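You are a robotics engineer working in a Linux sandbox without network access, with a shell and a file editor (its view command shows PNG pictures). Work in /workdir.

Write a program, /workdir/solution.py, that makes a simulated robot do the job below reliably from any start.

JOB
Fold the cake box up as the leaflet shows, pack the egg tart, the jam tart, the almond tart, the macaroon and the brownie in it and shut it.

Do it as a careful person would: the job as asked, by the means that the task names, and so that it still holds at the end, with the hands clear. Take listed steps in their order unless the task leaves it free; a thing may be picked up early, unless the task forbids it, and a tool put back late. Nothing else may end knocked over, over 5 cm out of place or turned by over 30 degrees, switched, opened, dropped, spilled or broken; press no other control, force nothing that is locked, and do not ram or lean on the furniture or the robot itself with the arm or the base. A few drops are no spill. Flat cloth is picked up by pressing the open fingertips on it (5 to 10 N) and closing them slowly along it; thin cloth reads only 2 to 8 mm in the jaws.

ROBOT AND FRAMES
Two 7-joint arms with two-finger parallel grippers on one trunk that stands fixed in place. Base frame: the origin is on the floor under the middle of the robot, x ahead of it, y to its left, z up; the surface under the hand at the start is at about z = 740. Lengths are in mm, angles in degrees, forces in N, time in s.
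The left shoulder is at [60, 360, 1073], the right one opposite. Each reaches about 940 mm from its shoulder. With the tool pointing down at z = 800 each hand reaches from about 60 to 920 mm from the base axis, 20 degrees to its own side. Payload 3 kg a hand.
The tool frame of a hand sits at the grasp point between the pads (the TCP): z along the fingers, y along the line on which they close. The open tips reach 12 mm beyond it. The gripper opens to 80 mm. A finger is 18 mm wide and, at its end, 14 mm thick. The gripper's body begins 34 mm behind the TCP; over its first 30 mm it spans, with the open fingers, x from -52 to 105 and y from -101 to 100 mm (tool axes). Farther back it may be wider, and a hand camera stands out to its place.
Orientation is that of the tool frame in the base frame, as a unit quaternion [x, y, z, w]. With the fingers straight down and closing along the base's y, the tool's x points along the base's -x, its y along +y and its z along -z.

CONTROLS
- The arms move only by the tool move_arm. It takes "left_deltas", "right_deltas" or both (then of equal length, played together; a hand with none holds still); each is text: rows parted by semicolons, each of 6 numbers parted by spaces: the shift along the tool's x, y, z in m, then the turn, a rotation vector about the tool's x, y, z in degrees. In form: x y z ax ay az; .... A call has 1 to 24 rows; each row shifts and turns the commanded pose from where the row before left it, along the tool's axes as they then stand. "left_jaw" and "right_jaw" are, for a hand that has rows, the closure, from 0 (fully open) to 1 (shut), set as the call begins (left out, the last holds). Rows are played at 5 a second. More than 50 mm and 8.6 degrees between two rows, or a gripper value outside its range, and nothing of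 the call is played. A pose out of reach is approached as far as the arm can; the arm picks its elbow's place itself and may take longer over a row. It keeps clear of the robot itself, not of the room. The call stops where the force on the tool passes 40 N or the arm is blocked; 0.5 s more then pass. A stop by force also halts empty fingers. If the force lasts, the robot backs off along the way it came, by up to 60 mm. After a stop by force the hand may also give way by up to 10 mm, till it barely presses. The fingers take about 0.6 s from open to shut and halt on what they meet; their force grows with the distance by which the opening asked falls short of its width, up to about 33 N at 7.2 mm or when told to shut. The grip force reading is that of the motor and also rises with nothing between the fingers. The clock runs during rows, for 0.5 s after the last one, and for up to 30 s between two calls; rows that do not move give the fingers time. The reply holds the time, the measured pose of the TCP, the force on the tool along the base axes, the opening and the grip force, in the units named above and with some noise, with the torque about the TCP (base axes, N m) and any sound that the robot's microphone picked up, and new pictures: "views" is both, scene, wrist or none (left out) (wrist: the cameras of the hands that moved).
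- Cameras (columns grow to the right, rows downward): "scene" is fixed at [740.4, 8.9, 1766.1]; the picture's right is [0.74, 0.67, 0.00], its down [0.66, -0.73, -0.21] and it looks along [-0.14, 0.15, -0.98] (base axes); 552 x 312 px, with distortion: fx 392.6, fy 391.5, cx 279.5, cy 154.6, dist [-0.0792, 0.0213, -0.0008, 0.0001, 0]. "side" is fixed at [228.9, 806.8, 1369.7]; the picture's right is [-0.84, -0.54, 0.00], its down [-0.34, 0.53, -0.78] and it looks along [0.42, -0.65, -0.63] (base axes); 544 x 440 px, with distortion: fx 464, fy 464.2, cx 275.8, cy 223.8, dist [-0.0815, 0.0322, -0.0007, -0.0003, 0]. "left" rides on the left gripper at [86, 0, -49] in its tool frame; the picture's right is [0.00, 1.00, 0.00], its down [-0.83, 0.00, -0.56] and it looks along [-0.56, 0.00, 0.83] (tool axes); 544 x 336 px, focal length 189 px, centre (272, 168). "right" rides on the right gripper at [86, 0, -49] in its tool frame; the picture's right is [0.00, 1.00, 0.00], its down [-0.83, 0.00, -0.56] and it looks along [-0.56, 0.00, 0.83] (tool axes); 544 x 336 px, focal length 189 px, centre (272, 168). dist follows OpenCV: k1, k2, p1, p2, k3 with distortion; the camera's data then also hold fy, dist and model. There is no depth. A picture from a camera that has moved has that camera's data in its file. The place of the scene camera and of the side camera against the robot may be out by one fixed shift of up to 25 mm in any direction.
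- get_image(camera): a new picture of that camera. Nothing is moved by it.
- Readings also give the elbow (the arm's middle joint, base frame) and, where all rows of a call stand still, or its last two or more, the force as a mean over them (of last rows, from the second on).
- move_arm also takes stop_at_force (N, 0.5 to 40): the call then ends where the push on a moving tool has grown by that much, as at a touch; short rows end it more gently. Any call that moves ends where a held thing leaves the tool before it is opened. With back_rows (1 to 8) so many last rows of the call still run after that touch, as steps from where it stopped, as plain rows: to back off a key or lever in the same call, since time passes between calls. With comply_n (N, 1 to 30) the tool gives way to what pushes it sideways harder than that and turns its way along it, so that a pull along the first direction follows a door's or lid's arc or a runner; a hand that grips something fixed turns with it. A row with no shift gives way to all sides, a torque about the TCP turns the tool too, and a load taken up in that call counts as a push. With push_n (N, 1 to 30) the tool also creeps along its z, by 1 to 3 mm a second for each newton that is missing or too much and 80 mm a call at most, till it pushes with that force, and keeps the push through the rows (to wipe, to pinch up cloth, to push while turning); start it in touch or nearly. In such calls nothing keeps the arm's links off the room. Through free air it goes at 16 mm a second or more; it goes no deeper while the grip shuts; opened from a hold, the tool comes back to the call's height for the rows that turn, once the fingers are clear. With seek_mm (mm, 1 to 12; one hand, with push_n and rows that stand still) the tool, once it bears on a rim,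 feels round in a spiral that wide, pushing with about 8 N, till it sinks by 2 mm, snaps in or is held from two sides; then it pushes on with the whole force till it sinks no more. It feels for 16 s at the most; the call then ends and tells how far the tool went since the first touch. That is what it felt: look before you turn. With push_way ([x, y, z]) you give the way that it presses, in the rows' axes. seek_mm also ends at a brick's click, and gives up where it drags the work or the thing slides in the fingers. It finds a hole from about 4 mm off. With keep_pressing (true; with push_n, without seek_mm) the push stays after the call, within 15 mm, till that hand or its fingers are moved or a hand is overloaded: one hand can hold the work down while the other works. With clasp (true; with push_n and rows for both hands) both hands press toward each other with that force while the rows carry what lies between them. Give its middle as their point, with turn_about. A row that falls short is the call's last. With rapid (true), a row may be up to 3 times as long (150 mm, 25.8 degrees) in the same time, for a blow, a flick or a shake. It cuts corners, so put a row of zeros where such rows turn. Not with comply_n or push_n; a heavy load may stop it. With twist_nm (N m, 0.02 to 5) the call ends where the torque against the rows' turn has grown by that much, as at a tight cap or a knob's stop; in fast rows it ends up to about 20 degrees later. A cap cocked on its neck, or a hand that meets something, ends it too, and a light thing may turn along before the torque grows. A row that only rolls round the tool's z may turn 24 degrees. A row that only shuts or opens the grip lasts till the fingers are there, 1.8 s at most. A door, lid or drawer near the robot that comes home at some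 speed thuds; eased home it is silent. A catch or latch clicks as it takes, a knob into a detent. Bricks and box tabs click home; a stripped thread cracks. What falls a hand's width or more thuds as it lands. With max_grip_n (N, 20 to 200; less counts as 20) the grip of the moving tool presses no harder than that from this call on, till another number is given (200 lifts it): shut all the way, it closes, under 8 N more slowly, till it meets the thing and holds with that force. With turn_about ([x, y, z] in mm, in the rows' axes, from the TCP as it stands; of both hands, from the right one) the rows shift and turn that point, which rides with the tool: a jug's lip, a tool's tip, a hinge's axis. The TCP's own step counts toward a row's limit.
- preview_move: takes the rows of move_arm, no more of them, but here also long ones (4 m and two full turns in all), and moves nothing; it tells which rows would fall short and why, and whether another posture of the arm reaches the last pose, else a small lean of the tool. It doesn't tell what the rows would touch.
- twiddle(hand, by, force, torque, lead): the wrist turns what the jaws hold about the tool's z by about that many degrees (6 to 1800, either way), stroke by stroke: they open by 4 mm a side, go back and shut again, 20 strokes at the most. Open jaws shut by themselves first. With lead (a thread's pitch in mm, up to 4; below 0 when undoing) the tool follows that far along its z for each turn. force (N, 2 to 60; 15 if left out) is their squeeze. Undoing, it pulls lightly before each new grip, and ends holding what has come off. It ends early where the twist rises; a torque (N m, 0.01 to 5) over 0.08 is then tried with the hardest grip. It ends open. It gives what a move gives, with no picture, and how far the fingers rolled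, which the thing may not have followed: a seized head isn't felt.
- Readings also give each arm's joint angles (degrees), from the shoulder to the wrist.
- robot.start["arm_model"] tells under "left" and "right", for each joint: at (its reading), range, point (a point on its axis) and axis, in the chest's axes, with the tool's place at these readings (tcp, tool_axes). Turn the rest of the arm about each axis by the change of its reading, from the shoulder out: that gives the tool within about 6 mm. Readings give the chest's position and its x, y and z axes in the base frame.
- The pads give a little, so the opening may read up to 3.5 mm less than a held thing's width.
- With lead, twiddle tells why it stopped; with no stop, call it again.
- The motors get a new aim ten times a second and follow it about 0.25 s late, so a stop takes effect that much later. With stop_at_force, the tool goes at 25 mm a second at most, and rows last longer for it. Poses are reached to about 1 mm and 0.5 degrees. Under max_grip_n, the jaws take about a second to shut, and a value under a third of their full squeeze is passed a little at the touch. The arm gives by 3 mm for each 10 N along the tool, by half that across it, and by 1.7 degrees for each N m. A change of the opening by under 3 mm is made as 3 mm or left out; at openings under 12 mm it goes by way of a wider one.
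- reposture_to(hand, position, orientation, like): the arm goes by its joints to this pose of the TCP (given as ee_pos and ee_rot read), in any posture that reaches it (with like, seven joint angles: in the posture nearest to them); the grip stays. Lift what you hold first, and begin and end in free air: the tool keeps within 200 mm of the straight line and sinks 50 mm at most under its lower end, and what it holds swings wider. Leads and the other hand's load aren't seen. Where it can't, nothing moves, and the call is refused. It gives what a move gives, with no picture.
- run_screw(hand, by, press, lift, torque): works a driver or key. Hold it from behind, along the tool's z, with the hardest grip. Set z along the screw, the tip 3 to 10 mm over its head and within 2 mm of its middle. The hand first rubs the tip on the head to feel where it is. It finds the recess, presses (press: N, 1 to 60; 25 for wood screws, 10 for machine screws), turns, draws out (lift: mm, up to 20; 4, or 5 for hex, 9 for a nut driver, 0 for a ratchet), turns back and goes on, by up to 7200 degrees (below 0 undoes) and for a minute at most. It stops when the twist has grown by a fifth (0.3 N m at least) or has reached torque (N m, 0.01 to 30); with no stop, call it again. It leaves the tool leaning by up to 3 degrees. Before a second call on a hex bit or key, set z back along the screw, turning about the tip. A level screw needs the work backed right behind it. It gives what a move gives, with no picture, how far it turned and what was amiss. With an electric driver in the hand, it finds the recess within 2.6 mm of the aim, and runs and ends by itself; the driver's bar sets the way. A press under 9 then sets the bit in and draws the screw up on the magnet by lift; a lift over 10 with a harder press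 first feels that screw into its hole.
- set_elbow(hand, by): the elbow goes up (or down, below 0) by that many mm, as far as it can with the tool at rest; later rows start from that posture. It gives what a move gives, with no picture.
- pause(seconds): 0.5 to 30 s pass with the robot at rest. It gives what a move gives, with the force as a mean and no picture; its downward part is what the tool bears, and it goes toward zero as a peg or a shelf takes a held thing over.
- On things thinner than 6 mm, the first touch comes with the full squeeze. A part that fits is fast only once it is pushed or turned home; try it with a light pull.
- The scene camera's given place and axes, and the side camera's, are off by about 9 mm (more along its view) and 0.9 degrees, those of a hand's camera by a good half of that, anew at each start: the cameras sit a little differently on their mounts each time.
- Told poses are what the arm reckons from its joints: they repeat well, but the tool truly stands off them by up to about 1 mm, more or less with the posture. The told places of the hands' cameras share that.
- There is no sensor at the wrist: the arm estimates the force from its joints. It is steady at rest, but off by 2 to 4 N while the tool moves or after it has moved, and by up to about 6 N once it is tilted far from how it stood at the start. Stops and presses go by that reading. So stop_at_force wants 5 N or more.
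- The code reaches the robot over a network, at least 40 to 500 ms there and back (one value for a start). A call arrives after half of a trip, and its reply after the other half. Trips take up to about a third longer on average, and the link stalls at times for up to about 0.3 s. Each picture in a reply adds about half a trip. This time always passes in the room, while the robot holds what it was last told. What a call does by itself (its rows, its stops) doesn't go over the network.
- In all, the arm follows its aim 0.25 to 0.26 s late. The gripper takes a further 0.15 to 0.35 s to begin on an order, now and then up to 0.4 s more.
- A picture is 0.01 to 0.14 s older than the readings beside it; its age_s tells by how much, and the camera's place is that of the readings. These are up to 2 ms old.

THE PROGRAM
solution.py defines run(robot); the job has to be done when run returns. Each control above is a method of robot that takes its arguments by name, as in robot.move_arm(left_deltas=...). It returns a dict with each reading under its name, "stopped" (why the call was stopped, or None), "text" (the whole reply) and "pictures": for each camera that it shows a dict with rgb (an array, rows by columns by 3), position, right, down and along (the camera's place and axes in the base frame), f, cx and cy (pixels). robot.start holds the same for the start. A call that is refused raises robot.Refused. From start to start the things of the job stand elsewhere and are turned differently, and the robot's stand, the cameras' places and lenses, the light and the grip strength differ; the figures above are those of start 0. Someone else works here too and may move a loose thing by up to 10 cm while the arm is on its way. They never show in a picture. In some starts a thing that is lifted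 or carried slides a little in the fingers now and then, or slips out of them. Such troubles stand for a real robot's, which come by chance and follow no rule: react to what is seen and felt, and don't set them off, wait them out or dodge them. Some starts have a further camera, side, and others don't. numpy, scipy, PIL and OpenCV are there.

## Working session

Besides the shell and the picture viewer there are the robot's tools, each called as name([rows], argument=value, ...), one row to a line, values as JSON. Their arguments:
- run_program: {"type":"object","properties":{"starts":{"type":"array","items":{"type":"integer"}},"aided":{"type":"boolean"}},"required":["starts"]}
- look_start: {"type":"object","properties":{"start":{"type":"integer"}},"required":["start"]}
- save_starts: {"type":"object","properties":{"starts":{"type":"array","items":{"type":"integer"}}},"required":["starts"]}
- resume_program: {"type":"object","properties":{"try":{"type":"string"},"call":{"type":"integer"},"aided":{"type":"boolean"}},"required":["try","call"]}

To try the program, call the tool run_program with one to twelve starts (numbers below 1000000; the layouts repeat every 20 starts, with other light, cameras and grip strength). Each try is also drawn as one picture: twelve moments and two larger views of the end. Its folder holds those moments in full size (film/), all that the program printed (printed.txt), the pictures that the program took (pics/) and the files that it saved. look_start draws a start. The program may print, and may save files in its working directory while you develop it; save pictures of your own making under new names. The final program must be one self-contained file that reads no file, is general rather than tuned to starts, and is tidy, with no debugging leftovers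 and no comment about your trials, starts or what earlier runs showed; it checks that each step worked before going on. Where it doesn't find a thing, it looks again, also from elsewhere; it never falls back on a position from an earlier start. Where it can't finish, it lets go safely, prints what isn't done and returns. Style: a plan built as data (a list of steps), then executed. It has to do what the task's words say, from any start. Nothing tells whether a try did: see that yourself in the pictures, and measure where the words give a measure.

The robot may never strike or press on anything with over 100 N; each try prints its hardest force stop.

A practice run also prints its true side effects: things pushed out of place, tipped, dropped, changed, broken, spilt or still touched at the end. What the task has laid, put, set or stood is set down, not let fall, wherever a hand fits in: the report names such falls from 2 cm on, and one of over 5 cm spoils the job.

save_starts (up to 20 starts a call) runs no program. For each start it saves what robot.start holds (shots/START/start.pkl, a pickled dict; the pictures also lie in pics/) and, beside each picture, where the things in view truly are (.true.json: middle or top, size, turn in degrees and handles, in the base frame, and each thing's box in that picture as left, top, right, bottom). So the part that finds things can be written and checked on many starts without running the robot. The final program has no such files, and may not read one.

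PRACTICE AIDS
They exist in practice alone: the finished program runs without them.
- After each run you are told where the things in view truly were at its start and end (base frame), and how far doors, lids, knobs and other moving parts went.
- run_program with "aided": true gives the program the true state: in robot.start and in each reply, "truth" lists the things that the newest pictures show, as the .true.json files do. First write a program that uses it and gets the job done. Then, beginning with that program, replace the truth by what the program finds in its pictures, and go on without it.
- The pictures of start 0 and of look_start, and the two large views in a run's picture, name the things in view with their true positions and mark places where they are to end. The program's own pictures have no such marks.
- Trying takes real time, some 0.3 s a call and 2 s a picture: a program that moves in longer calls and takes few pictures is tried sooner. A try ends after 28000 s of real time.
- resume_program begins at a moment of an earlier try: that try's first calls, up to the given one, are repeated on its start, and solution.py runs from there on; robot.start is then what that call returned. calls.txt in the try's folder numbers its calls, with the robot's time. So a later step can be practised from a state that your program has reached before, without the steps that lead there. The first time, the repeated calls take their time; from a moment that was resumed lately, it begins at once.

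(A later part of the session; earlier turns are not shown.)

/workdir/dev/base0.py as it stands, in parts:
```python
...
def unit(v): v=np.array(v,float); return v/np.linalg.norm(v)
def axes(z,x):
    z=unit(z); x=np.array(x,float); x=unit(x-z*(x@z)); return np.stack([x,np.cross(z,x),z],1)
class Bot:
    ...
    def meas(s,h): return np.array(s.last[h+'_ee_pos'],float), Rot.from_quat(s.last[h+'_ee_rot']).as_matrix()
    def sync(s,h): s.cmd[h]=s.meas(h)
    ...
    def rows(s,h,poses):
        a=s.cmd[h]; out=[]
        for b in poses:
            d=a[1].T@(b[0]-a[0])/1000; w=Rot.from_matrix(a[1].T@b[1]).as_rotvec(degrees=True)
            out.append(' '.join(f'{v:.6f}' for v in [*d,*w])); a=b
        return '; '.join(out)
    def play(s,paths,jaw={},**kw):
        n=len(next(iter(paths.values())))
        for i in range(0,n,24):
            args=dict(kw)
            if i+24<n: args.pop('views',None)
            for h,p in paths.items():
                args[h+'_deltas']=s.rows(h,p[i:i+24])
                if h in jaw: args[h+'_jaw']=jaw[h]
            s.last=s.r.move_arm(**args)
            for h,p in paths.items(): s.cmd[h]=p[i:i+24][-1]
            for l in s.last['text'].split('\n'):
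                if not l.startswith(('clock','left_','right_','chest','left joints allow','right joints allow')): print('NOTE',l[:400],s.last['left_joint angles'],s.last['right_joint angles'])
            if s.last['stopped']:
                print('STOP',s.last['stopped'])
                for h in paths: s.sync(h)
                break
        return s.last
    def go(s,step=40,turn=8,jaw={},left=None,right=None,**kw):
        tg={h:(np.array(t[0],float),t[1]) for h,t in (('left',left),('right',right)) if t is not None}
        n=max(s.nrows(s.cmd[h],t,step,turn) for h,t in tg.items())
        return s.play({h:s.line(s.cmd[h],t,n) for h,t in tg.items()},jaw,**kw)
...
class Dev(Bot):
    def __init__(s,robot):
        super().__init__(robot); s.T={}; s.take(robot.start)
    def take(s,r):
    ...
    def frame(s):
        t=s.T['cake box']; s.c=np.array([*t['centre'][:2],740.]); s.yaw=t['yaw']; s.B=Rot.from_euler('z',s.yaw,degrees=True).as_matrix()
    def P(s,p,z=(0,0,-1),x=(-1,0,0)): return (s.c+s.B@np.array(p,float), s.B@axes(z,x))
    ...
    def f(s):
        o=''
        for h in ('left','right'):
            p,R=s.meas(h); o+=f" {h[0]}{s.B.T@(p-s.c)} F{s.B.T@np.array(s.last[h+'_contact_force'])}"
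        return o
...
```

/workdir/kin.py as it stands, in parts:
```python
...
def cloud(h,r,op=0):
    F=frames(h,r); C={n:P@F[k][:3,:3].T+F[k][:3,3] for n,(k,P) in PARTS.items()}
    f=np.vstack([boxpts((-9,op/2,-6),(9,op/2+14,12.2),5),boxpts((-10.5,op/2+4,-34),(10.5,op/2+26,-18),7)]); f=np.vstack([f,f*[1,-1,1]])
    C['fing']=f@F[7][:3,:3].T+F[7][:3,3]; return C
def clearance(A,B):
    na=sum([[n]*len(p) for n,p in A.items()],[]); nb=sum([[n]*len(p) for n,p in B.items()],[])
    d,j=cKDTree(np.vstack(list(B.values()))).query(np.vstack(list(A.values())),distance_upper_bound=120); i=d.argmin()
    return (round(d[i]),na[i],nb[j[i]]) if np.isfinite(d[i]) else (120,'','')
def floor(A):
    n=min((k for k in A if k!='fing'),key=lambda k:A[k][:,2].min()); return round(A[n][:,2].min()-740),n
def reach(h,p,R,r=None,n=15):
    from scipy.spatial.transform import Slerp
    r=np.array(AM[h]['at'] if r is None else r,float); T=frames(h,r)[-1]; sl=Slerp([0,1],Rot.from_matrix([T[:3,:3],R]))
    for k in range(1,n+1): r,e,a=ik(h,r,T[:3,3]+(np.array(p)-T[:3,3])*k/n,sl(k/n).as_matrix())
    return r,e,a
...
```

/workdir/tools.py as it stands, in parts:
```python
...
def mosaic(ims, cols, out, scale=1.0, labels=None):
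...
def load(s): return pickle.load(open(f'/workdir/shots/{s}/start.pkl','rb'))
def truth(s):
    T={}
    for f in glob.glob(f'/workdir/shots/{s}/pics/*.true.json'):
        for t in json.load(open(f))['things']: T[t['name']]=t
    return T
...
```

View /workdir/start0/pics/000_side.png

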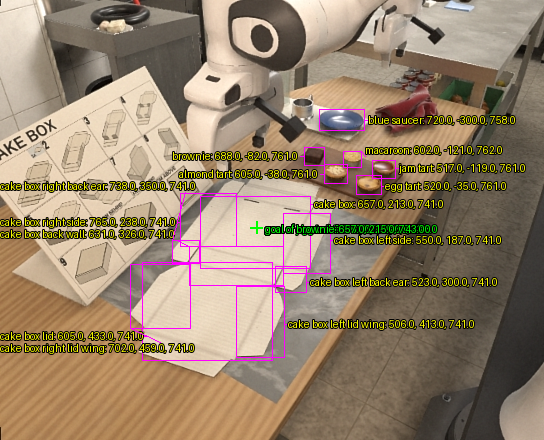

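```bash
cd /workdir; cat dev/e8.py; ls runs/014_start10 runs/009_start10; cat runs/009_start10/printed.txt | cut -c1-220 | head -40; python3 -c "
from tools import *
T=truth(10)
for k,v in T.items(): print(k,{a:b for a,b in v.items() if a not in('name','box')})
" | cut -c1-400; ls tmp
```

```text
def run(robot):
    b=Dev(robot); b.frame()
    H=tilt(-70,30)
    b.go(left=b.P((-160,70,100)),right=b.P((0,-60,120),**H),jaw={'right':1,'left':1})
    b.go(left=b.P((-160,70,100),x=(0,1,0)))
    b.go(right=b.P((0,-60,20),**H))
    for z in (15,13,11,9,7):
        b.go(right=b.P((0,-60,z),**H),step=1); print(z,b.f()); b.last=robot.pause(seconds=1); print('   ',b.f())
    b.go(left=b.P((-160,70,100)))
    y=60
    def ang(): return b.T['cake box left side']['now']
    def lift(pre,A,rel=True):
        b.frame()
        b.go(left=b.P((-148,y,20)))
        b.go(left=b.P((-148,y,12.2)),step=5)
        def arc(a,pre): a=np.radians(a); return b.P((-86.5-9-(48-pre)*np.cos(a),y,12.4+(48-pre*0.5)*np.sin(a)))
        b.go(left=arc(0,pre),step=2); b.st('edge')
        for a in A:
            b.go(left=arc(a,pre),step=2); b.st(f'arc{a}')
        if rel:
            b.go(left=arc(0,-4),step=2); b.st('rel')
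    lift(10,(4,8))
    lift(10,(8,12,16))
    lift(10,(10,20,30))
runs/009_start10:
calls.txt
film
film.png
pics
printed.txt
solution.py

runs/014_start10:
calls.txt
film
film.png
pics
printed.txt
solution.py
drag | [574.0, 85.0, 742.0] 0.0 0  |  l[-95.7  89.8  99.8] F[ 0.9 -0.8 -1. ] r[-147.5 -433.6  245.8] F[ 0.4  0.3 -0.7]
hold | [574.0, 86.0, 741.0] 0.0 0  |  l[-169.9    0.7  100.6] F[-0.6 -0.8 -0.4] r[ 40.4 -19.6  17.7] F[-4.4 -2.  17.6]
under | [575.0, 86.0, 741.0] 0.0 0  |  l[-145.8    0.2   -9.6] F[-0.2 -2.   0.4] r[ 40.8 -19.3  17.7] F[-2.5 -2.  17.1]
up4 | [575.0, 86.0, 741.0] 0.0 0 LS=11 |  l[-141.3    0.6    5.4] F[-0.7 -2.6 -2.5] r[ 41.2 -19.   17.8] F[-1.4 -1.3 16.7]
up8 | [579.0, 86.0, 742.0] 0.0 0 LS=14 |  l[-136.9    0.2    9.2] F[-8.5 -1.7 -2. ] r[ 44.4 -19.4  17.9] F[ 6.1  2.6 13.9]
up12 | [579.0, 86.0, 743.0] 0.0 1 LS=16 RS=1 |  l[-136.3    0.2   13.2] F[-8.1 -2.3 -2.4] r[ 44.7 -19.5  18.5] F[ 6.1  2.4 14.7]
rel | [579.0, 86.0, 741.0] 0.0 0 LS=5 RS=1 |  l[-140.8    0.9    2.1] F[ 0.6 -2.5  1.7] r[ 44.4 -19.3  17.8] F[ 6.4  2.6 13.5]
up16 | [579.0, 86.0, 741.0] 0.0 0 LS=23 RS=1 |  l[-136.9    0.6   16.9] F[-9.1 -1.1 -1.7] r[ 44.6 -19.4  17.8] F[ 7.3  3.  13.1]
up24 | [579.0, 86.0, 743.0] 0.0 1 LS=28 RS=1 |  l[-135.1    0.4   24.7] F[-3.4 -1.4 -2.4] r[ 44.8 -19.4  18.6] F[ 6.6  2.6 15.1]
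rel | [579.0, 86.0, 741.0] 0.0 0 LS=9 RS=1 |  l[-140.9    0.9    2.3] F[-0.7 -3.   2.2] r[ 44.7 -19.3  17.8] F[ 6.5  3.  13.4]
up32 | [579.0, 86.0, 746.0] 0.0 3 LS=31 RS=3 BW=1 |  l[-133.4    0.5   33. ] F[-1.9 -0.2 -4.3] r[ 44.8 -19.4  19.8] F[ 5.4  1.4 18. ]
rel | [579.0, 86.0, 741.0] 0.0 0 LS=14 RS=1 |  l[-140.9    0.7    2.4] F[ 0.2 -2.9  1.5] r[ 44.4 -19.4  17.8] F[ 7.   2.9 14.2]
in-100 | [579.0, 86.0, 745.0] 0.0 2 LS=47 RS=2 BW=1 |  l[-118.1    0.    32.7] F[-5.7 -2.4 -5.1] r[ 44.4 -19.3  19.2] F[ 5.6  2.5 18.4]
rel | [578.0, 86.0, 741.0] 0.0 0 LS=23 RS=1 |  l[-137.4    0.6   30.2] F[ 0.7 -2.3  0.8] r[ 44.3 -19.5  17.8] F[ 6.4  2.9 15.2]
in-85 | [598.0, 83.0, 741.0] -1.0 0 LS=28 RS=1 |  l[-110.    -0.6   35.9] F[-18.7  -0.8   9.4] r[ 46.7 -21.4  17.8] F[13.7  0.3 12.2]
rel | [597.0, 84.0, 741.0] -1.0 0 LS=23 RS=1 |  l[-137.2    1.    30.3] F[ 0.3 -2.6  0.9] r[ 45.4 -20.8  17.7] F[ 8.5 -0.5 13.9]
in-75 | [608.0, 82.0, 741.0] -1.0 0 LS=29 RS=1 |  l[-99.    0.1  37.1] F[-18.6  -1.   10. ] r[ 46.9 -21.4  17.7] F[12.2 -1.3 11.5]
rel | [607.0, 83.0, 741.0] -1.0 0 LS=24 RS=1 |  l[-137.5    0.4   30.9] F[ 0.1 -2.3  1.5] r[ 45.5 -20.8  17.7] F[ 7.5 -1.7 14.4]
in-65 | [618.0, 81.0, 741.0] -1.0 0 LS=27 RS=1 |  l[-89.   -0.5  37.2] F[-20.5   0.2  10.4] r[ 46.9 -21.4  17.8] F[11.1 -2.1 11.1]
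rel | [616.0, 82.0, 741.0] -2.0 0 LS=23 RS=1 |  l[-136.9    0.8   31. ] F[ 1.  -3.1  0.7] r[ 45.4 -21.   17.8] F[ 6.8 -2.4 12.5]
in-58 | [626.0, 81.0, 741.0] -2.0 0 LS=27 RS=1 |  l[-81.    0.1  36.3] F[-18.4   1.5  10. ] r[ 46.9 -21.3  17.8] F[12.1 -1.8  9.2]
rel | [625.0, 81.0, 741.0] -2.0 0 LS=23 RS=1 |  l[-138.     1.    30.4] F[ 1.1 -2.9  2.2] r[ 45.2 -20.9  17.8] F[ 8.3 -2.1 12.2]
later | [624.0, 81.0, 741.0] -2.0 0 LS=23 RS=1 |  l[-138.     1.1   30.4] F[ 1.  -2.9  1.9] r[ 44.8 -20.6  17.8] F[ 7.4 -1.8 12.4]
cake box {'centre': [660.0, 58.0, 741.0], 'size': [173.0, 183.0, 3.0], 'yaw': 0.0, 'tilt': 0, 'foot_top_z': [740.0, 743.0]}
egg tart {'centre': [615.0, -188.0, 761.0], 'size': [55.0, 55.0, 22.0], 'yaw': -90.0, 'tilt': 0, 'foot_top_z': [750.0, 771.0]}
cake box inside {'top': [660.0, 60.0, 743.0], 'size': [146.0, 146.0], 'yaw': 0.0}
jam tart {'centre': [615.0, -272.0, 761.0], 'size': [55.0, 55.0, 22.0], 'yaw': -86.0, 'tilt': 0, 'foot_top_z': [750.0, 771.0]}
almond tart {'centre': [700.0, -188.0, 761.0], 'size': [55.0, 55.0, 22.0], 'yaw': -82.0, 'tilt': 0, 'foot_top_z': [750.0, 771.0]}
macaroon {'centre': [700.0, -272.0, 762.0], 'size': [46.0, 45.0, 24.0], 'yaw': -78.0, 'tilt': 0, 'foot_top_z': [750.0, 774.0]}
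brownie {'centre': [785.0, -230.0, 761.0], 'size': [42.0, 42.0, 22.0], 'yaw': -74.0, 'tilt': 0, 'foot_top_z': [750.0, 772.0]}
brown pastry board {'centre': [700.0, -230.0, 745.0], 'size': [160.0, 250.0, 10.0], 'yaw': -90.0, 'tilt': 0, 'foot_top_z': [740.0, 750.0]}
cake box back wall {'centre': [661.0, 174.0, 741.0], 'moves': 'turns', 'axis': [1.0, -0.01, 0.0], 'pivot': [661.0, 150.0, 741.0], 'now': -0.0, 'shut_open': [90.0, 0.0]}
cake box left back ear {'centre': [551.0, 175.0, 741.0], 'handles': [[561.0, 195.0, 741.0]], 'moves': 'turns', 'axis': [1.0, -0.01, 0.0], 'pivot': [550.0, 148.0, 741.0], 'now': 0.0, 'shut_open': [90.0, 0.0]}
cake box lid {'centre': [662.0, 285.0, 741.0], 'moves': 'turns', 'axis': [1.0, -0.01, 0.0], 'pivot': [661.0, 198.0, 741.0], 'now': 0.0, 'shut_open': [90.0, 0.0]}
cake box right back ear {'centre': [772.0, 173.0, 741.0], 'handles': [[768.0, 193.0, 741.0]], 'moves': 'turns', 'axis': [1.0, -0.01, 0.0], 'pivot': [772.0, 146.0, 741.0], 'now': 0.0, 'shut_open': [90.0, 0.0]}
cake box left lid wing {'centre': [561.0, 289.0, 741.0], 'handles': [[548.0, 300.0, 741.0]], 'moves': 'turns', 'axis': [0.01, 1.0, 0.0], 'pivot': [580.0, 286.0, 741.0], 'now': 0.0, 'shut_open': [90.0, 0.0]}
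red napkin {'centre': [668.0, -627.0, 768.0], 'corners': [[682.0, -478.0, 749.0], [597.0, -618.0, 750.0], [666.0, -751.0, 741.0], [766.0, -578.0, 758.0]], 'top_z': 822.0, 'own_corners': [[647.0, -597.0, 741.0], [666.0, -751.0, 741.0], [764.0, -563.0, 767.0], [682.0, -478.0, 749.0]], 'lies_open': 0.21}
cake box left side {'centre': [550.0, 59.0, 741.0], 'moves': 'turns', 'axis': [0.01, 1.0, 0.0], 'pivot': [574.0, 59.0, 741.0], 'now': 0.0, 'shut_open': [90.0, 0.0]}
cake box right lid wing {'centre': [763.0, 287.0, 741.0], 'handles': [[776.0, 298.0, 741.0]], 'moves': 'turns', 'axis': [-0.01, -1.0, 0.0], 'pivot': [744.0, 284.0, 741.0], 'now': 0.0, 'shut_open': [90.0, 0.0]}
a.png
b.png
c.png
g.py
k.py
```

```bash
cd /workdir; ls runs/00[2-8]*/pics | head -60; python3 - <<'E'
from tools import *
ims=[]
for s in (10,3,5,7):
    d=load(s); p=d['pictures']['side']; ims.append(np.ascontiguousarray(p['rgb'][:,:,::-1]))
mosaic(ims,2,'tmp/a.png',1.4)
E
```

```text
runs/002_start0/pics:
000_left.json
000_left.png
000_right.json
000_right.png
000_scene.json
000_scene.png
000_side.json
000_side.png
001_left.json
001_left.png
002_left.json
002_left.png
003_left.json
003_left.png
009_left.json
009_left.png
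011_left.json
011_left.png
012_left.json
012_left.png
013_left.json
013_left.png
015_left.json
015_left.png
016_left.json
016_left.png
017_left.json
017_left.png
018_left.json
018_left.png
020_left.json
020_left.png

runs/003_start10/pics:
000_left.json
000_left.png
000_right.json
000_right.png
000_scene.json
000_scene.png
000_side.json
000_side.png
005_side.json
005_side.png
007_side.json
007_side.png
009_side.json
009_side.png
016_side.json
016_side.png
019_side.json
019_side.png
023_side.json
023_side.png
026_side.json
026_side.png
028_side.json
028_side.png
030_side.json
```

View /workdir/tmp/a.png

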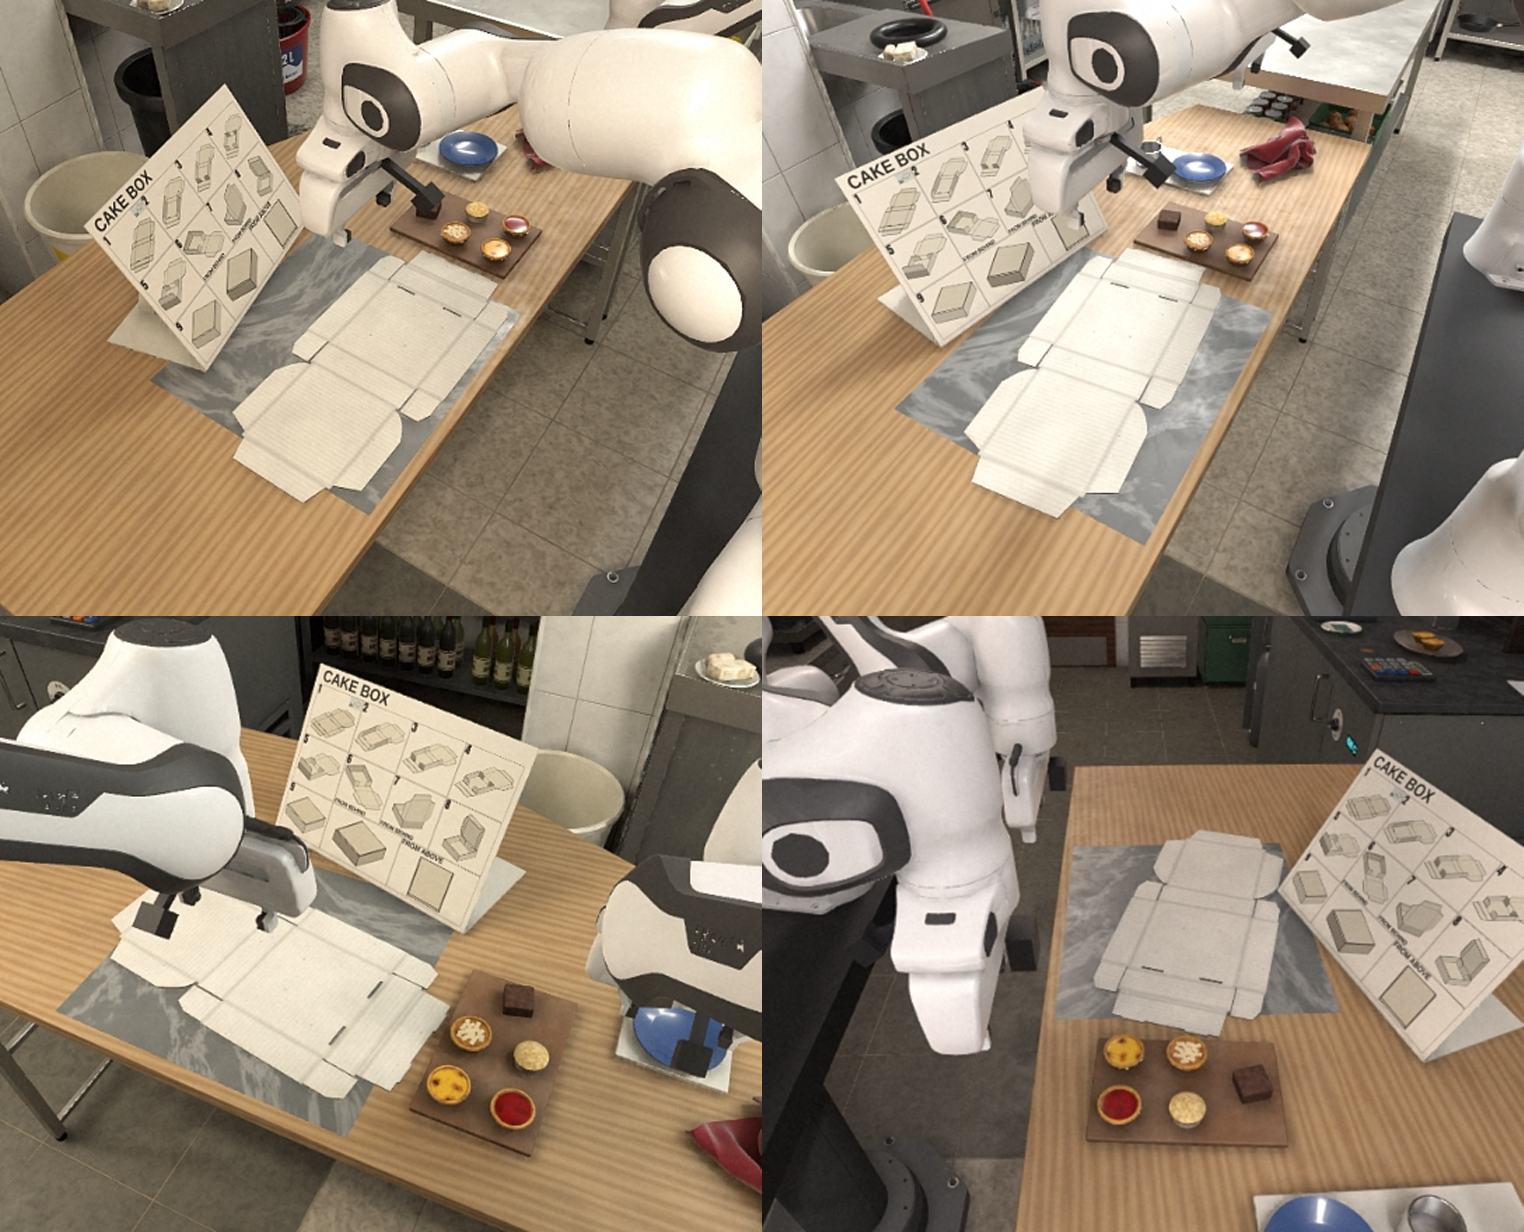

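```bash
cd /workdir; python3 - <<'E'
from tools import *
am=load(0)['arm_model']
print(am['left']['range']); print(am['left'].keys())
E
python3 - <<'E'
s=open('/workdir/dev/base0.py').read()
s=s.replace("""            if s.last['stopped']:""","""            if 'out of reach' in s.last['text']:
                for h in paths: s.sync(h)
                break
            if s.last['stopped']:""")
open('/workdir/dev/base0.py','w').write(s)
E
cat > dev/e9.py <<'E'
def run(robot):
    b=Dev(robot); b.frame()
    Z=np.array([0,0,1.])
    def H(hinge,u,cam,d,lam,w,z):
        u=np.array(u,float); l=np.radians(lam); a=np.sin(l)*u+np.cos(l)*Z; n=np.cos(l)*u-np.sin(l)*Z
        return b.P(np.array(hinge,float)+d*u+z*Z-(w/2+14)*n+12.2*a,z=-a,x=cam)
    J=lambda w:{'left':float(np.clip(1-w/80,0,1))}
    hg,u,cam=(-86.5,0,0),(1,0,0),(0,1,0)
    def st(t,c=('side',)): b.st(t+f" w{b.last['left_opening']} g{b.last['left_grasp_force']}",c)
    d=43
    b.go(left=H(hg,u,cam,d,0,80,60),jaw=J(80))
    b.go(left=H(hg,u,cam,d,-2,80,6),step=10); st('hover',('side','left'))
    for z in (2,-2,-6,-9):
        b.go(left=H(hg,u,cam,d,-2+(3-z)*0.15,80,z),step=2); st(f'z{z}')
    for lam,w in ((0,76),(4,73),(9,70),(14,67),(19,64),(24,61),(28,58)):
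        b.go(left=H(hg,u,cam,d,lam,w,-9),jaw=J(w),step=2,turn=1.5); st(f'lam{lam}',('side','left') if lam in(9,28) else ('side',))
    b.go(left=H(hg,u,cam,d,24,80,-9),jaw=J(80),step=4); st('open')
    b.go(left=H(hg,u,cam,d,0,80,30),step=10); st('up')
E
cat dev/base0.py dev/e9.py > solution.py
```

```text
[[-164.0, 164.0], [-99.0, 99.0], [-164.0, 164.0], [6.0, 174.0], [-164.0, 164.0], [-33.0, 179.0], [-209.0, 119.0]]
dict_keys(['at', 'range', 'point', 'axis', 'slides', 'tcp', 'tool_axes'])
```

run_program(starts=[10], aided=true)

```text
start 10: the program ran to its end; ended at 32 s after 32 calls; force stops 2, the hardest at 56 N; side effects: none; picture: runs/015_start10/film.png
truly, at the start (base frame, mm): cake box middle [660.0, 58.0, 741.0], turned 0.0 degrees; egg tart middle [615.0, -188.0, 761.0], turned -90.0 degrees; cake box inside top [660.0, 60.0, 743.0], turned 0.0 degrees; jam tart middle [615.0, -272.0, 761.0], turned -86.0 degrees; almond tart middle [700.0, -188.0, 761.0], turned -82.0 degrees; macaroon middle [700.0, -272.0, 762.0], turned -78.0 degrees; brownie middle [785.0, -230.0, 761.0], turned -74.0 degrees; brown pastry board middle [700.0, -230.0, 745.0], turned -90.0 degrees; cake box back wall middle [661.0, 174.0, 741.0], turned to -0.0 degrees (shut 90.0, open 0.0); cake box left back ear middle [551.0, 175.0, 741.0], turned to 0.0 degrees (shut 90.0, open 0.0); cake box lid middle [662.0, 285.0, 741.0], turned to 0.0 degrees (shut 90.0, open 0.0); cake box right back ear middle [772.0, 173.0, 741.0], turned to 0.0 degrees (shut 90.0, open 0.0); cake box left lid wing middle [561.0, 289.0, 741.0], turned to 0.0 degrees (shut 90.0, open 0.0); red napkin middle [668.0, -627.0, 768.0], its own corners [[647.0, -597.0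, 741.0], [666.0, -751.0, 741.0], [764.0, -563.0, 767.0], [682.0, -478.0, 749.0]], 21% lying open; cake box left side middle [550.0, 59.0, 741.0], turned to 0.0 degrees (shut 90.0, open 0.0); cake box right lid wing middle [763.0, 287.0, 741.0], turned to 0.0 degrees (shut 90.0, open 0.0)
truly, at the end (base frame, mm): cake box middle [671.0, 58.0, 742.0], turned 0.0 degrees; egg tart middle [615.0, -188.0, 761.0], turned -90.0 degrees; cake box inside top [671.0, 59.0, 743.0], turned 0.0 degrees; jam tart middle [615.0, -272.0, 761.0], turned -86.0 degrees; almond tart middle [700.0, -188.0, 761.0], turned -82.0 degrees; macaroon middle [700.0, -272.0, 762.0], turned -78.0 degrees; brownie middle [785.0, -230.0, 761.0], turned -74.0 degrees; cake box left side middle [560.0, 57.0, 742.0], turned to 1.2 degrees (shut 90.0, open 0.0); cake box left back ear middle [560.0, 173.0, 742.0], turned to 0.0 degrees (shut 90.0, open 0.0); cake box left front ear middle [561.0, -60.0, 742.0], turned to -0.0 degrees (shut 90.0, open 0.0); cake box back wall middle [671.0, 173.0, 741.0], turned to -0.0 degrees (shut 90.0, open 0.0); cake box front wall middle [671.0, -58.0, 742.0], turned to 0.1 degrees (shut 90.0, open 0.0); cake box wall top middle [671.0, -85.0, 742.0], turned to -0.0 degrees (shut 90.0, open 0.0); cake box inner wall middle [671.0, -112.0, 742.0], turned to -0.0 degrees (shut 90.0, open 0.0); cake box right side middle [782.0, 58.0, 742.0], turned to 0.1 degrees (shut 90.0, open 0.0); cake box left lid wing middle [570.0, 287.0, 742.0], turned to 0.0 degrees (shut 90.0, open 0.0)
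truly, parts that move: cake box back wall turns from 90 (shut) to 0 (open) degrees: -0 at the start, -0 to -0 on the way, -0 at the end; cake box left back ear turns from 90 (shut) to 0 (open) degrees: 0 at the start, 0 to 0 on the way, 0 at the end; cake box lid turns from 90 (shut) to 0 (open) degrees: 0 at the start, 0 to 0 on the way, 0 at the end; cake box right back ear turns from 90 (shut) to 0 (open) degrees: 0 at the start, 0 to 0 on the way, 0 at the end; cake box left lid wing turns from 90 (shut) to 0 (open) degrees: 0 at the start, 0 to 0 on the way, 0 at the end; cake box left side turns from 90 (shut) to 0 (open) degrees: 0 at the start, 0 to 1.2 on the way, 1.2 at the end; cake box right lid wing turns from 90 (shut) to 0 (open) degrees: 0 at the start, 0 to 0 on the way, 0 at the end; cake box left front ear turns from 90 (shut) to 0 (open) degrees: -0 at the start, -0 to -0 on the way, -0 at the end
 tool passed its limit at 42 N (the readings are from after the stop); the commanded pose is now the measured one
lam4 w76.2 g0.0 | [667.0, 59.0, 741.0] 0.0 0 LS=1 |  l[-94.7  -1.6  14.6] F[-0.9 -0.4  3. ] r[-147.7 -433.7  245.8] F[ 0.1  0.4 -0.2]
NOTE stops so far: 1, the hardest at 42 N [11.3, 41.6, 18.7, 109.6, -14.0, 38.1, -52.3] [-2.8, -9.4, 0.8, 143.1, 0.2, 46.4, -2.2]
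lam9 w69.0 g0.3 | [668.0, 58.0, 741.0] 0.0 0 LS=1 |  l[-89.2  -1.3  19.8] F[-8.7  2.7 23.3] r[-148.5 -433.6  246.2] F[-0.2  0.1 -0.3]
NOTE stops so far: 1, the hardest at 42 N [9.6, 43.6, 20.5, 105.1, -11.2, 45.5, -55.2] [-2.8, -9.4, 0.8, 143.1, 0.2, 46.4, -2.2]
lam14 w66.3 g0.0 | [668.0, 58.0, 741.0] 0.0 0 LS=1 |  l[-85.8  -1.4  23.1] F[-7.6  2.9 20.6] r[-148.5 -433.7  246.2] F[-0.2  0.3 -0.8]
NOTE stops so far: 1, the hardest at 42 N [8.5, 46.1, 21.7, 99.8, -9.0, 53.2, -57.4] [-2.8, -9.4, 0.8, 143.1, 0.2, 46.4, -2.2]
lam19 w61.8 g0.0 | [668.0, 58.0, 741.0] 0.0 0 LS=1 |  l[-81.7  -1.5  26.2] F[-7.2  0.  20.3] r[-148.5 -433.8  246.1] F[-0.4  0.6 -0.4]
NOTE stops so far: 1, the hardest at 42 N [8.1, 48.7, 22.3, 94.4, -7.3, 60.6, -58.9] [-2.8, -9.4, 0.8, 143.1, 0.2, 46.4, -2.1]
lam24 w61.2 g0.0 | [668.0, 58.0, 741.0] 0.0 0 LS=1 |  l[-79.   -1.6  29.3] F[-11.    0.8  23.2] r[-148.5 -433.8  246.2] F[-0.3  0.7 -0.4]
NOTE stops so far: 1, the hardest at 42 N [8.1, 51.4, 22.6, 89.1, -6.2, 66.9, -59.9] [-2.8, -9.4, 0.8, 143.1, 0.2, 46.4, -2.2]
lam28 w56.4 g0.0 | [668.0, 58.0, 741.0] 0.0 0 LS=1 |  l[-74.8  -1.7  30.5] F[-6.9  2.4 21.8] r[-148.5 -433.6  246.2] F[-0.7  1.4  0.1]
NOTE stops so far: 2, the hardest at 56 N [7.6, 48.9, 23.0, 93.0, -6.2, 63.8, -59.7] [-2.8, -9.4, 0.8, 143.0, 0.2, 46.4, -2.2]
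NOTE stopped in row 3 (left hand): the force on the tool passed its limit at 56 N (the readings are from after the stop); the commanded pose is now the measured one [7.6, 48.9, 23.0, 93.0, -6.2, 63.8, -59.7] [-2.8, -9.4, 0.8, 143.0, 0.2, 46.4, -2.2]
STOP stopped in row 3 (left hand): the force on the tool passed its limit at 56 N (the readings are from after the stop); the commanded pose is now the measured one
open w79.5 g0.1 | [671.0, 57.0, 741.0] 0.0 0 LS=1 |  l[-80.7  -2.1  36.6] F[0.5 2.3 6.4] r[-148.1 -433.6  245.9] F[-1.4  1.3 -0.1]
NOTE stops so far: 2, the hardest at 56 N [14.0, 36.0, 16.1, 116.8, -18.5, 30.4, -46.5] [-2.8, -9.4, 0.8, 143.0, 0.2, 46.4, -2.2]
up w73.5 g0.0 | [671.0, 58.0, 742.0] 0.0 0 LS=1 |  l[-97.2   0.4  38.6] F[-0.4 -0.1 -0.9] r[-147.9 -433.4  245.9] F[-0.4  1.3 -0.9]
```

```bash
cd /workdir; cut -c1-150 runs/015_start10/printed.txt | head -12; cat runs/015_start10/calls.txt | cut -c1-150 | head -20; python3 - <<'E'
from tools import *
fs=sorted(glob.glob('runs/015_start10/pics/*_left.png'))[1:]
print(fs)
mosaic([cv2.imread(f) for f in fs],2,'tmp/a.png',1.4)
E
```

```text
hover w80.1 g0.1 | [660.0, 58.0, 741.0] 0.0 0  |  l[-97.8  -0.6  16.5] F[1.1 0.  0.6] r[-147.7 -433.6  245.8] F[-0.1 -0.3 -0.6]
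z2 w80.1 g0.1 | [660.0, 58.0, 741.0] 0.0 0  |  l[-97.7  -0.6  13.9] F[0.3 0.3 2.2] r[-147.8 -433.6  245.9] F[-0.4 -0.2 -0.6]
z-2 w79.5 g0.0 | [661.0, 58.0, 741.0] 0.0 0  |  l[-97.2  -0.8  13.8] F[-2.6  1.5 11.7] r[-148.  -433.6  246. ] F[-0.3 -0.4 -0.6]
z-6 w79.8 g0.2 | [661.0, 58.0, 741.0] 0.0 0  |  l[-97.2  -0.6  13.7] F[-4.2  2.1 18.6] r[-148.1 -433.5  246.1] F[-0.6 -0.3 -0.4]
z-9 w79.5 g0.1 | [661.0, 58.0, 741.0] 0.0 0  |  l[-97.   -0.6  13.7] F[-6.9  4.6 25.5] r[-148.3 -433.7  246.2] F[-0.3 -0.3 -0.7]
lam0 w76.8 g1.4 | [661.0, 58.0, 741.0] 0.0 0  |  l[-95.6  -0.9  13.6] F[-8.   3.3 22.2] r[-148.3 -433.8  246.2] F[-0.4 -0.3 -0.5]
NOTE stops so far: 1, the hardest at 42 N [16.9, 39.0, 13.0, 116.0, -20.2, 26.3, -44.5] [-2.8, -9.4, 0.8, 143.1, 0.2, 46.4, -2.2]
NOTE stopped in row 3 (left hand): the force on the tool passed its limit at 42 N (the readings are from after the stop); the commanded pose is now th
STOP stopped in row 3 (left hand): the force on the tool passed its limit at 42 N (the readings are from after the stop); the commanded pose is now th
lam4 w76.2 g0.0 | [667.0, 59.0, 741.0] 0.0 0 LS=1 |  l[-94.7  -1.6  14.6] F[-0.9 -0.4  3. ] r[-147.7 -433.7  245.8] F[ 0.1  0.4 -0.2]
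NOTE stops so far: 1, the hardest at 42 N [11.3, 41.6, 18.7, 109.6, -14.0, 38.1, -52.3] [-2.8, -9.4, 0.8, 143.1, 0.2, 46.4, -2.2]
lam9 w69.0 g0.3 | [668.0, 58.0, 741.0] 0.0 0 LS=1 |  l[-89.2  -1.3  19.8] F[-8.7  2.7 23.3] r[-148.5 -433.6  246.2] F[-0.2  0.1 -0.3]
1 3.1 s move_arm
2 5.1 s move_arm
3 5.4 s get_image
4 5.8 s get_image
5 7.1 s move_arm
6 7.4 s get_image
7 8.8 s move_arm
8 9.1 s get_image
9 10.4 s move_arm
10 10.7 s get_image
11 12.0 s move_arm
12 12.4 s get_image
13 13.8 s move_arm
14 14.1 s get_image
15 15.5 s move_arm
16 15.9 s get_image
17 18.3 s move_arm
18 18.5 s get_image
19 18.9 s get_image
20 21.2 s move_arm
['runs/015_start10/pics/005_left.png', 'runs/015_start10/pics/022_left.png', 'runs/015_start10/pics/033_left.png']
```

View /workdir/tmp/a.png

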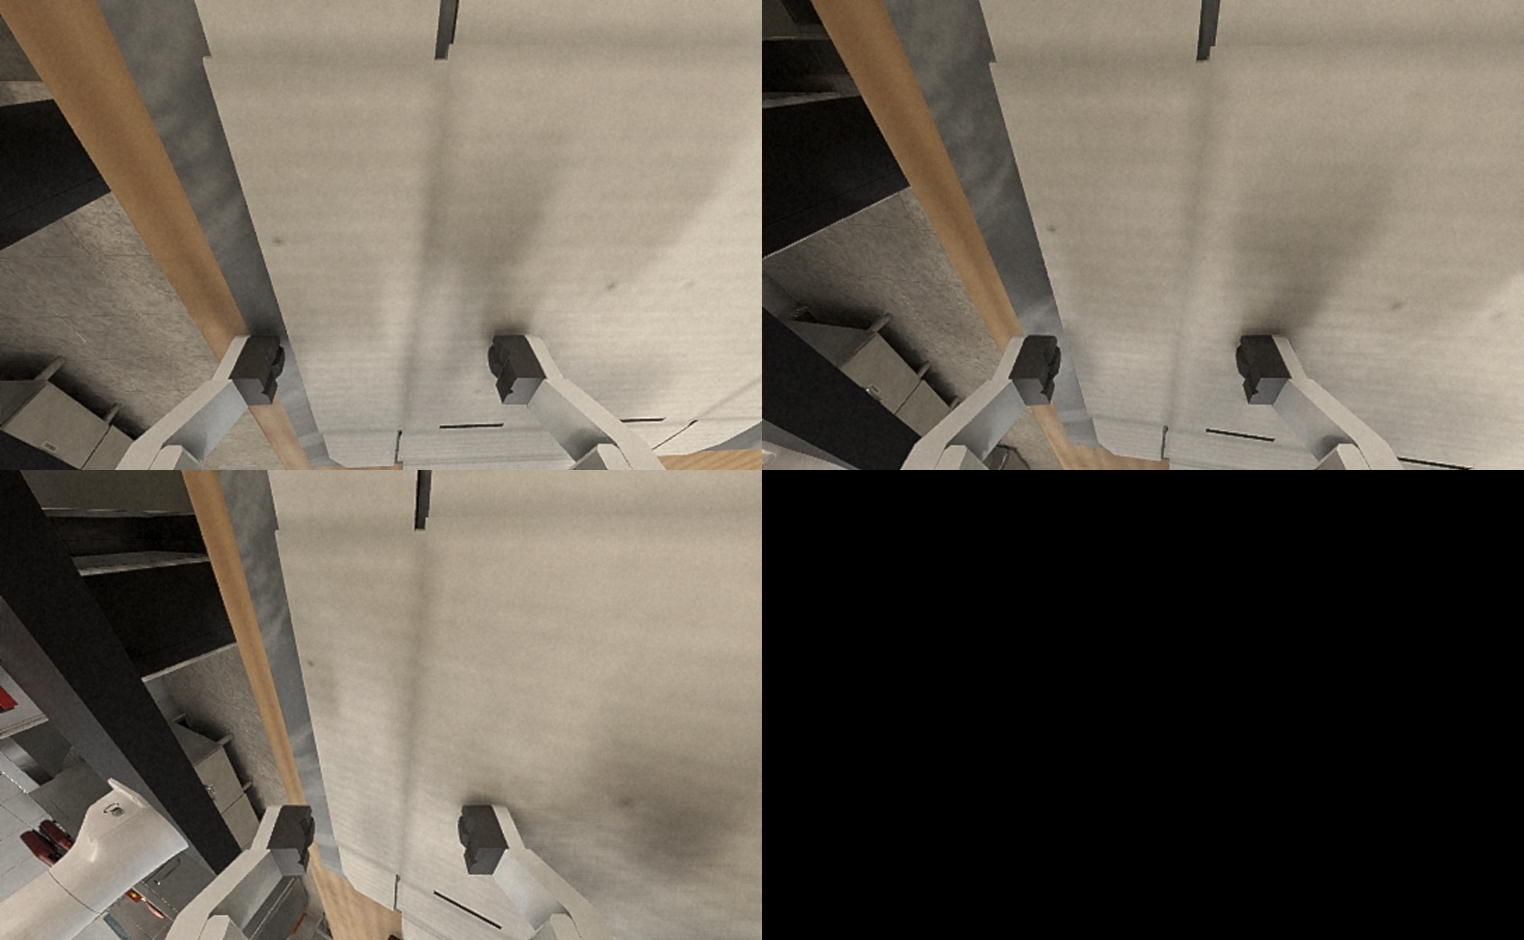

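```bash
cd /workdir; cat > dev/e10.py <<'E'
def run(robot):
    b=Dev(robot)
    # left hand vertical, closing along x; right camera looks at its fingers from close by
    Lp=np.array([520,60,930.]); b.go(left=(Lp,axes((0,0,-1),(0,1,0))))
    def look(campos,target,xhint):
        al=unit(np.array(target)-campos); dn=unit(np.array(xhint,float)-al*(al@xhint))
        # along=-.56x+.83z ; down=-.83x-.56z
        c,s=0.829,0.559
        x=-s*al-c*dn; z=c*al-s*dn; R=axes(z,x)
        return (np.array(campos,float)-R@np.array([86,0,-49.]),R)
    T=look(np.array([555,-15,925.]),(555,60,925),np.array([0,0,-1.]))
    print(T)
    r=robot.preview_move(right_deltas=b.rows('right',[T])); print(r['text'][-400:])
    b.go(right=(T[0]+(0,-80,0),T[1])); b.go(right=T,step=15,views='wrist')
    b.go(left=(Lp+(35,0,0),axes((0,0,-1),(0,1,0))),jaw={'left':0.7}); robot.get_image(camera='right')
    b.go(left=(Lp+(35,0,0),axes((0,0,-1),(0,1,0))),jaw={'left':1}); robot.get_image(camera='right')
E
cat dev/base0.py dev/e10.py > solution.py
cat > tmp/k.py <<'E'
import sys; sys.path.insert(0,'/workdir')
from kin import *
exec(open('dev/base0.py').read())
def look(campos,target,xhint):
    al=unit(np.array(target)-campos); dn=unit(np.array(xhint,float)-al*(al@xhint))
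    c,s=0.829,0.559
    x=-s*al-c*dn; z=c*al-s*dn; R=axes(z,x)
    return (np.array(campos,float)-R@np.array([86,0,-49.]),R)
T=look(np.array([555,-15,925.]),(555,60,925),np.array([0,0,-1.])); print(T)
a,e,_=reach('left',[520,60,930],axes((0,0,-1),(0,1,0))); b,e2,_=reach('right',*T); print(a,e,b,e2,clearance(cloud('left',a,80),cloud('right',b,80)),floor(cloud('right',b,80)))
E
python3 tmp/k.py; python3 - <<'E'
from tools import *
im=cv2.imread('runs/015_start10/pics/005_left.png')
cv2.imwrite('tmp/a.png',cv2.resize(im[220:336,130:440],None,fx=5,fy=5,interpolation=cv2.INTER_CUBIC))
E
```

```text
(array([555. ,  73.7, 881.1]), array([[-0. ,  1. ,  0. ],
       [-0.6, -0. ,  0.8],
       [ 0.8,  0. ,  0.6]]))
[ 15.8  11.8  17.5 126.6  -5.2  42.2 -53.2] 0.0007848557912536901 [ -4.7  65.9  32.  101.3  99.2  92.9  11.7] 0.007759824956639736 (32, 'fing', 'fing') (-58, 'l6')
```

View /workdir/tmp/a.png

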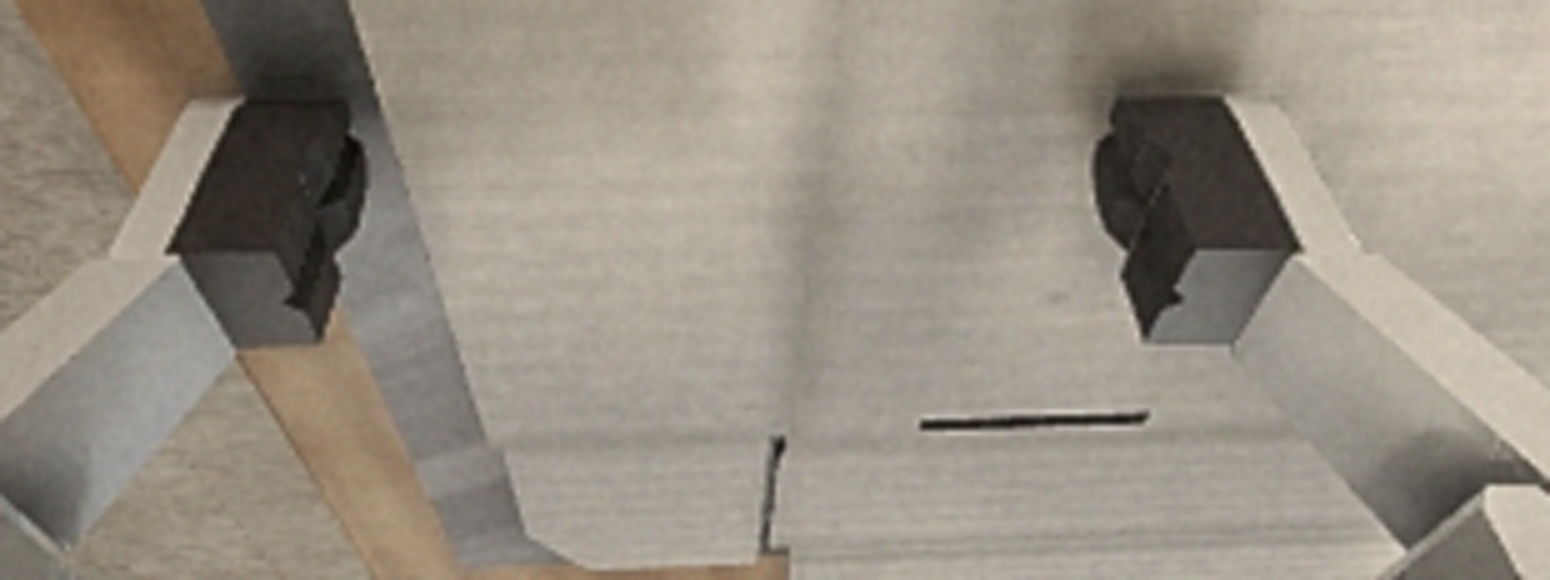

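```bash
cd /workdir; python3 - <<'E'
s=open('/workdir/dev/base0.py').read()
s=s.replace("'right joints allow')): print('NOTE',l[:400],s.last['left_joint angles'],s.last['right_joint angles'])","'right joints allow','stops so far','stopped in')): print('NOTE',l[:300],s.last['left_joint angles'],s.last['right_joint angles'])")
s=s.replace("print('STOP',s.last['stopped'])","print('STOP',s.last['stopped'][:90])")
s=s.replace("""        for h in ('left','right'):
            p,R=s.meas(h); o+=""","""        for h in s.show:
            p,R=s.meas(h); o+=f" e{s.B.T@(p-s.cmd[h][0])}{s.B.T@Rot.from_matrix(R@s.cmd[h][1].T).as_rotvec(degrees=True)}"; o+=""")
s=s.replace("s.T={}; s.take","s.show=('left',); s.T={}; s.take")
open('/workdir/dev/base0.py','w').write(s)
E
cat > dev/e9.py <<'E'
def run(robot):
    b=Dev(robot); b.frame()
    Z=np.array([0,0,1.])
    hg,u,cam=np.array((-86.5,0,0)),np.array((1.,0,0)),(0,1,0)
    def H(d,lam,w,z):
        l=np.radians(lam); a=np.sin(l)*u+np.cos(l)*Z; n=np.cos(l)*u-np.sin(l)*Z
        return b.P(hg+d*u+z*Z-(w/2+14)*n+12.2*a,z=-a,x=cam)
    def dd(lam,w,h0=0,L=48):
        # d such that outer pad touches the edge
        l=np.radians(lam); d=40
        for _ in range(30):
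            s=np.clip((d*np.sin(l)+h0)/L,-1,1); d=(w+14-L*np.sqrt(1-s*s))/np.cos(l)
        return d
    J=lambda w:{'left':float(np.clip(1-w/80,0,1))}
    def st(t,c=('side',)): b.st(t+f" w{b.last['left_opening']} g{b.last['left_grasp_force']}",c)
    d=44
    b.go(left=H(d,0,80,60),jaw=J(80))
    b.go(left=H(d,-2,80,6),step=10)
    z=-6
    b.go(left=H(d,-1,80,z),step=2); st(f'z{z}')
    for lam,w in ((-1,77),(-1,74),(-1,71),(1,71),(3,71),(5,68),(8,68),(12,65),(16,62),(20,59),(24,56),(28,53)):
        b.go(left=H(dd(lam,w)-1,lam,w,z),jaw=J(w),step=1,turn=1); st(f'lam{lam}',('side','left') if lam in(8,28) else ('side',))
    b.go(left=H(dd(28,53),28,53,15),step=4); st('open')
    b.go(left=H(d,0,80,30),step=10,jaw=J(80)); st('up')
E
cat dev/base0.py dev/e9.py > solution.py
```

```text
(no output)
```

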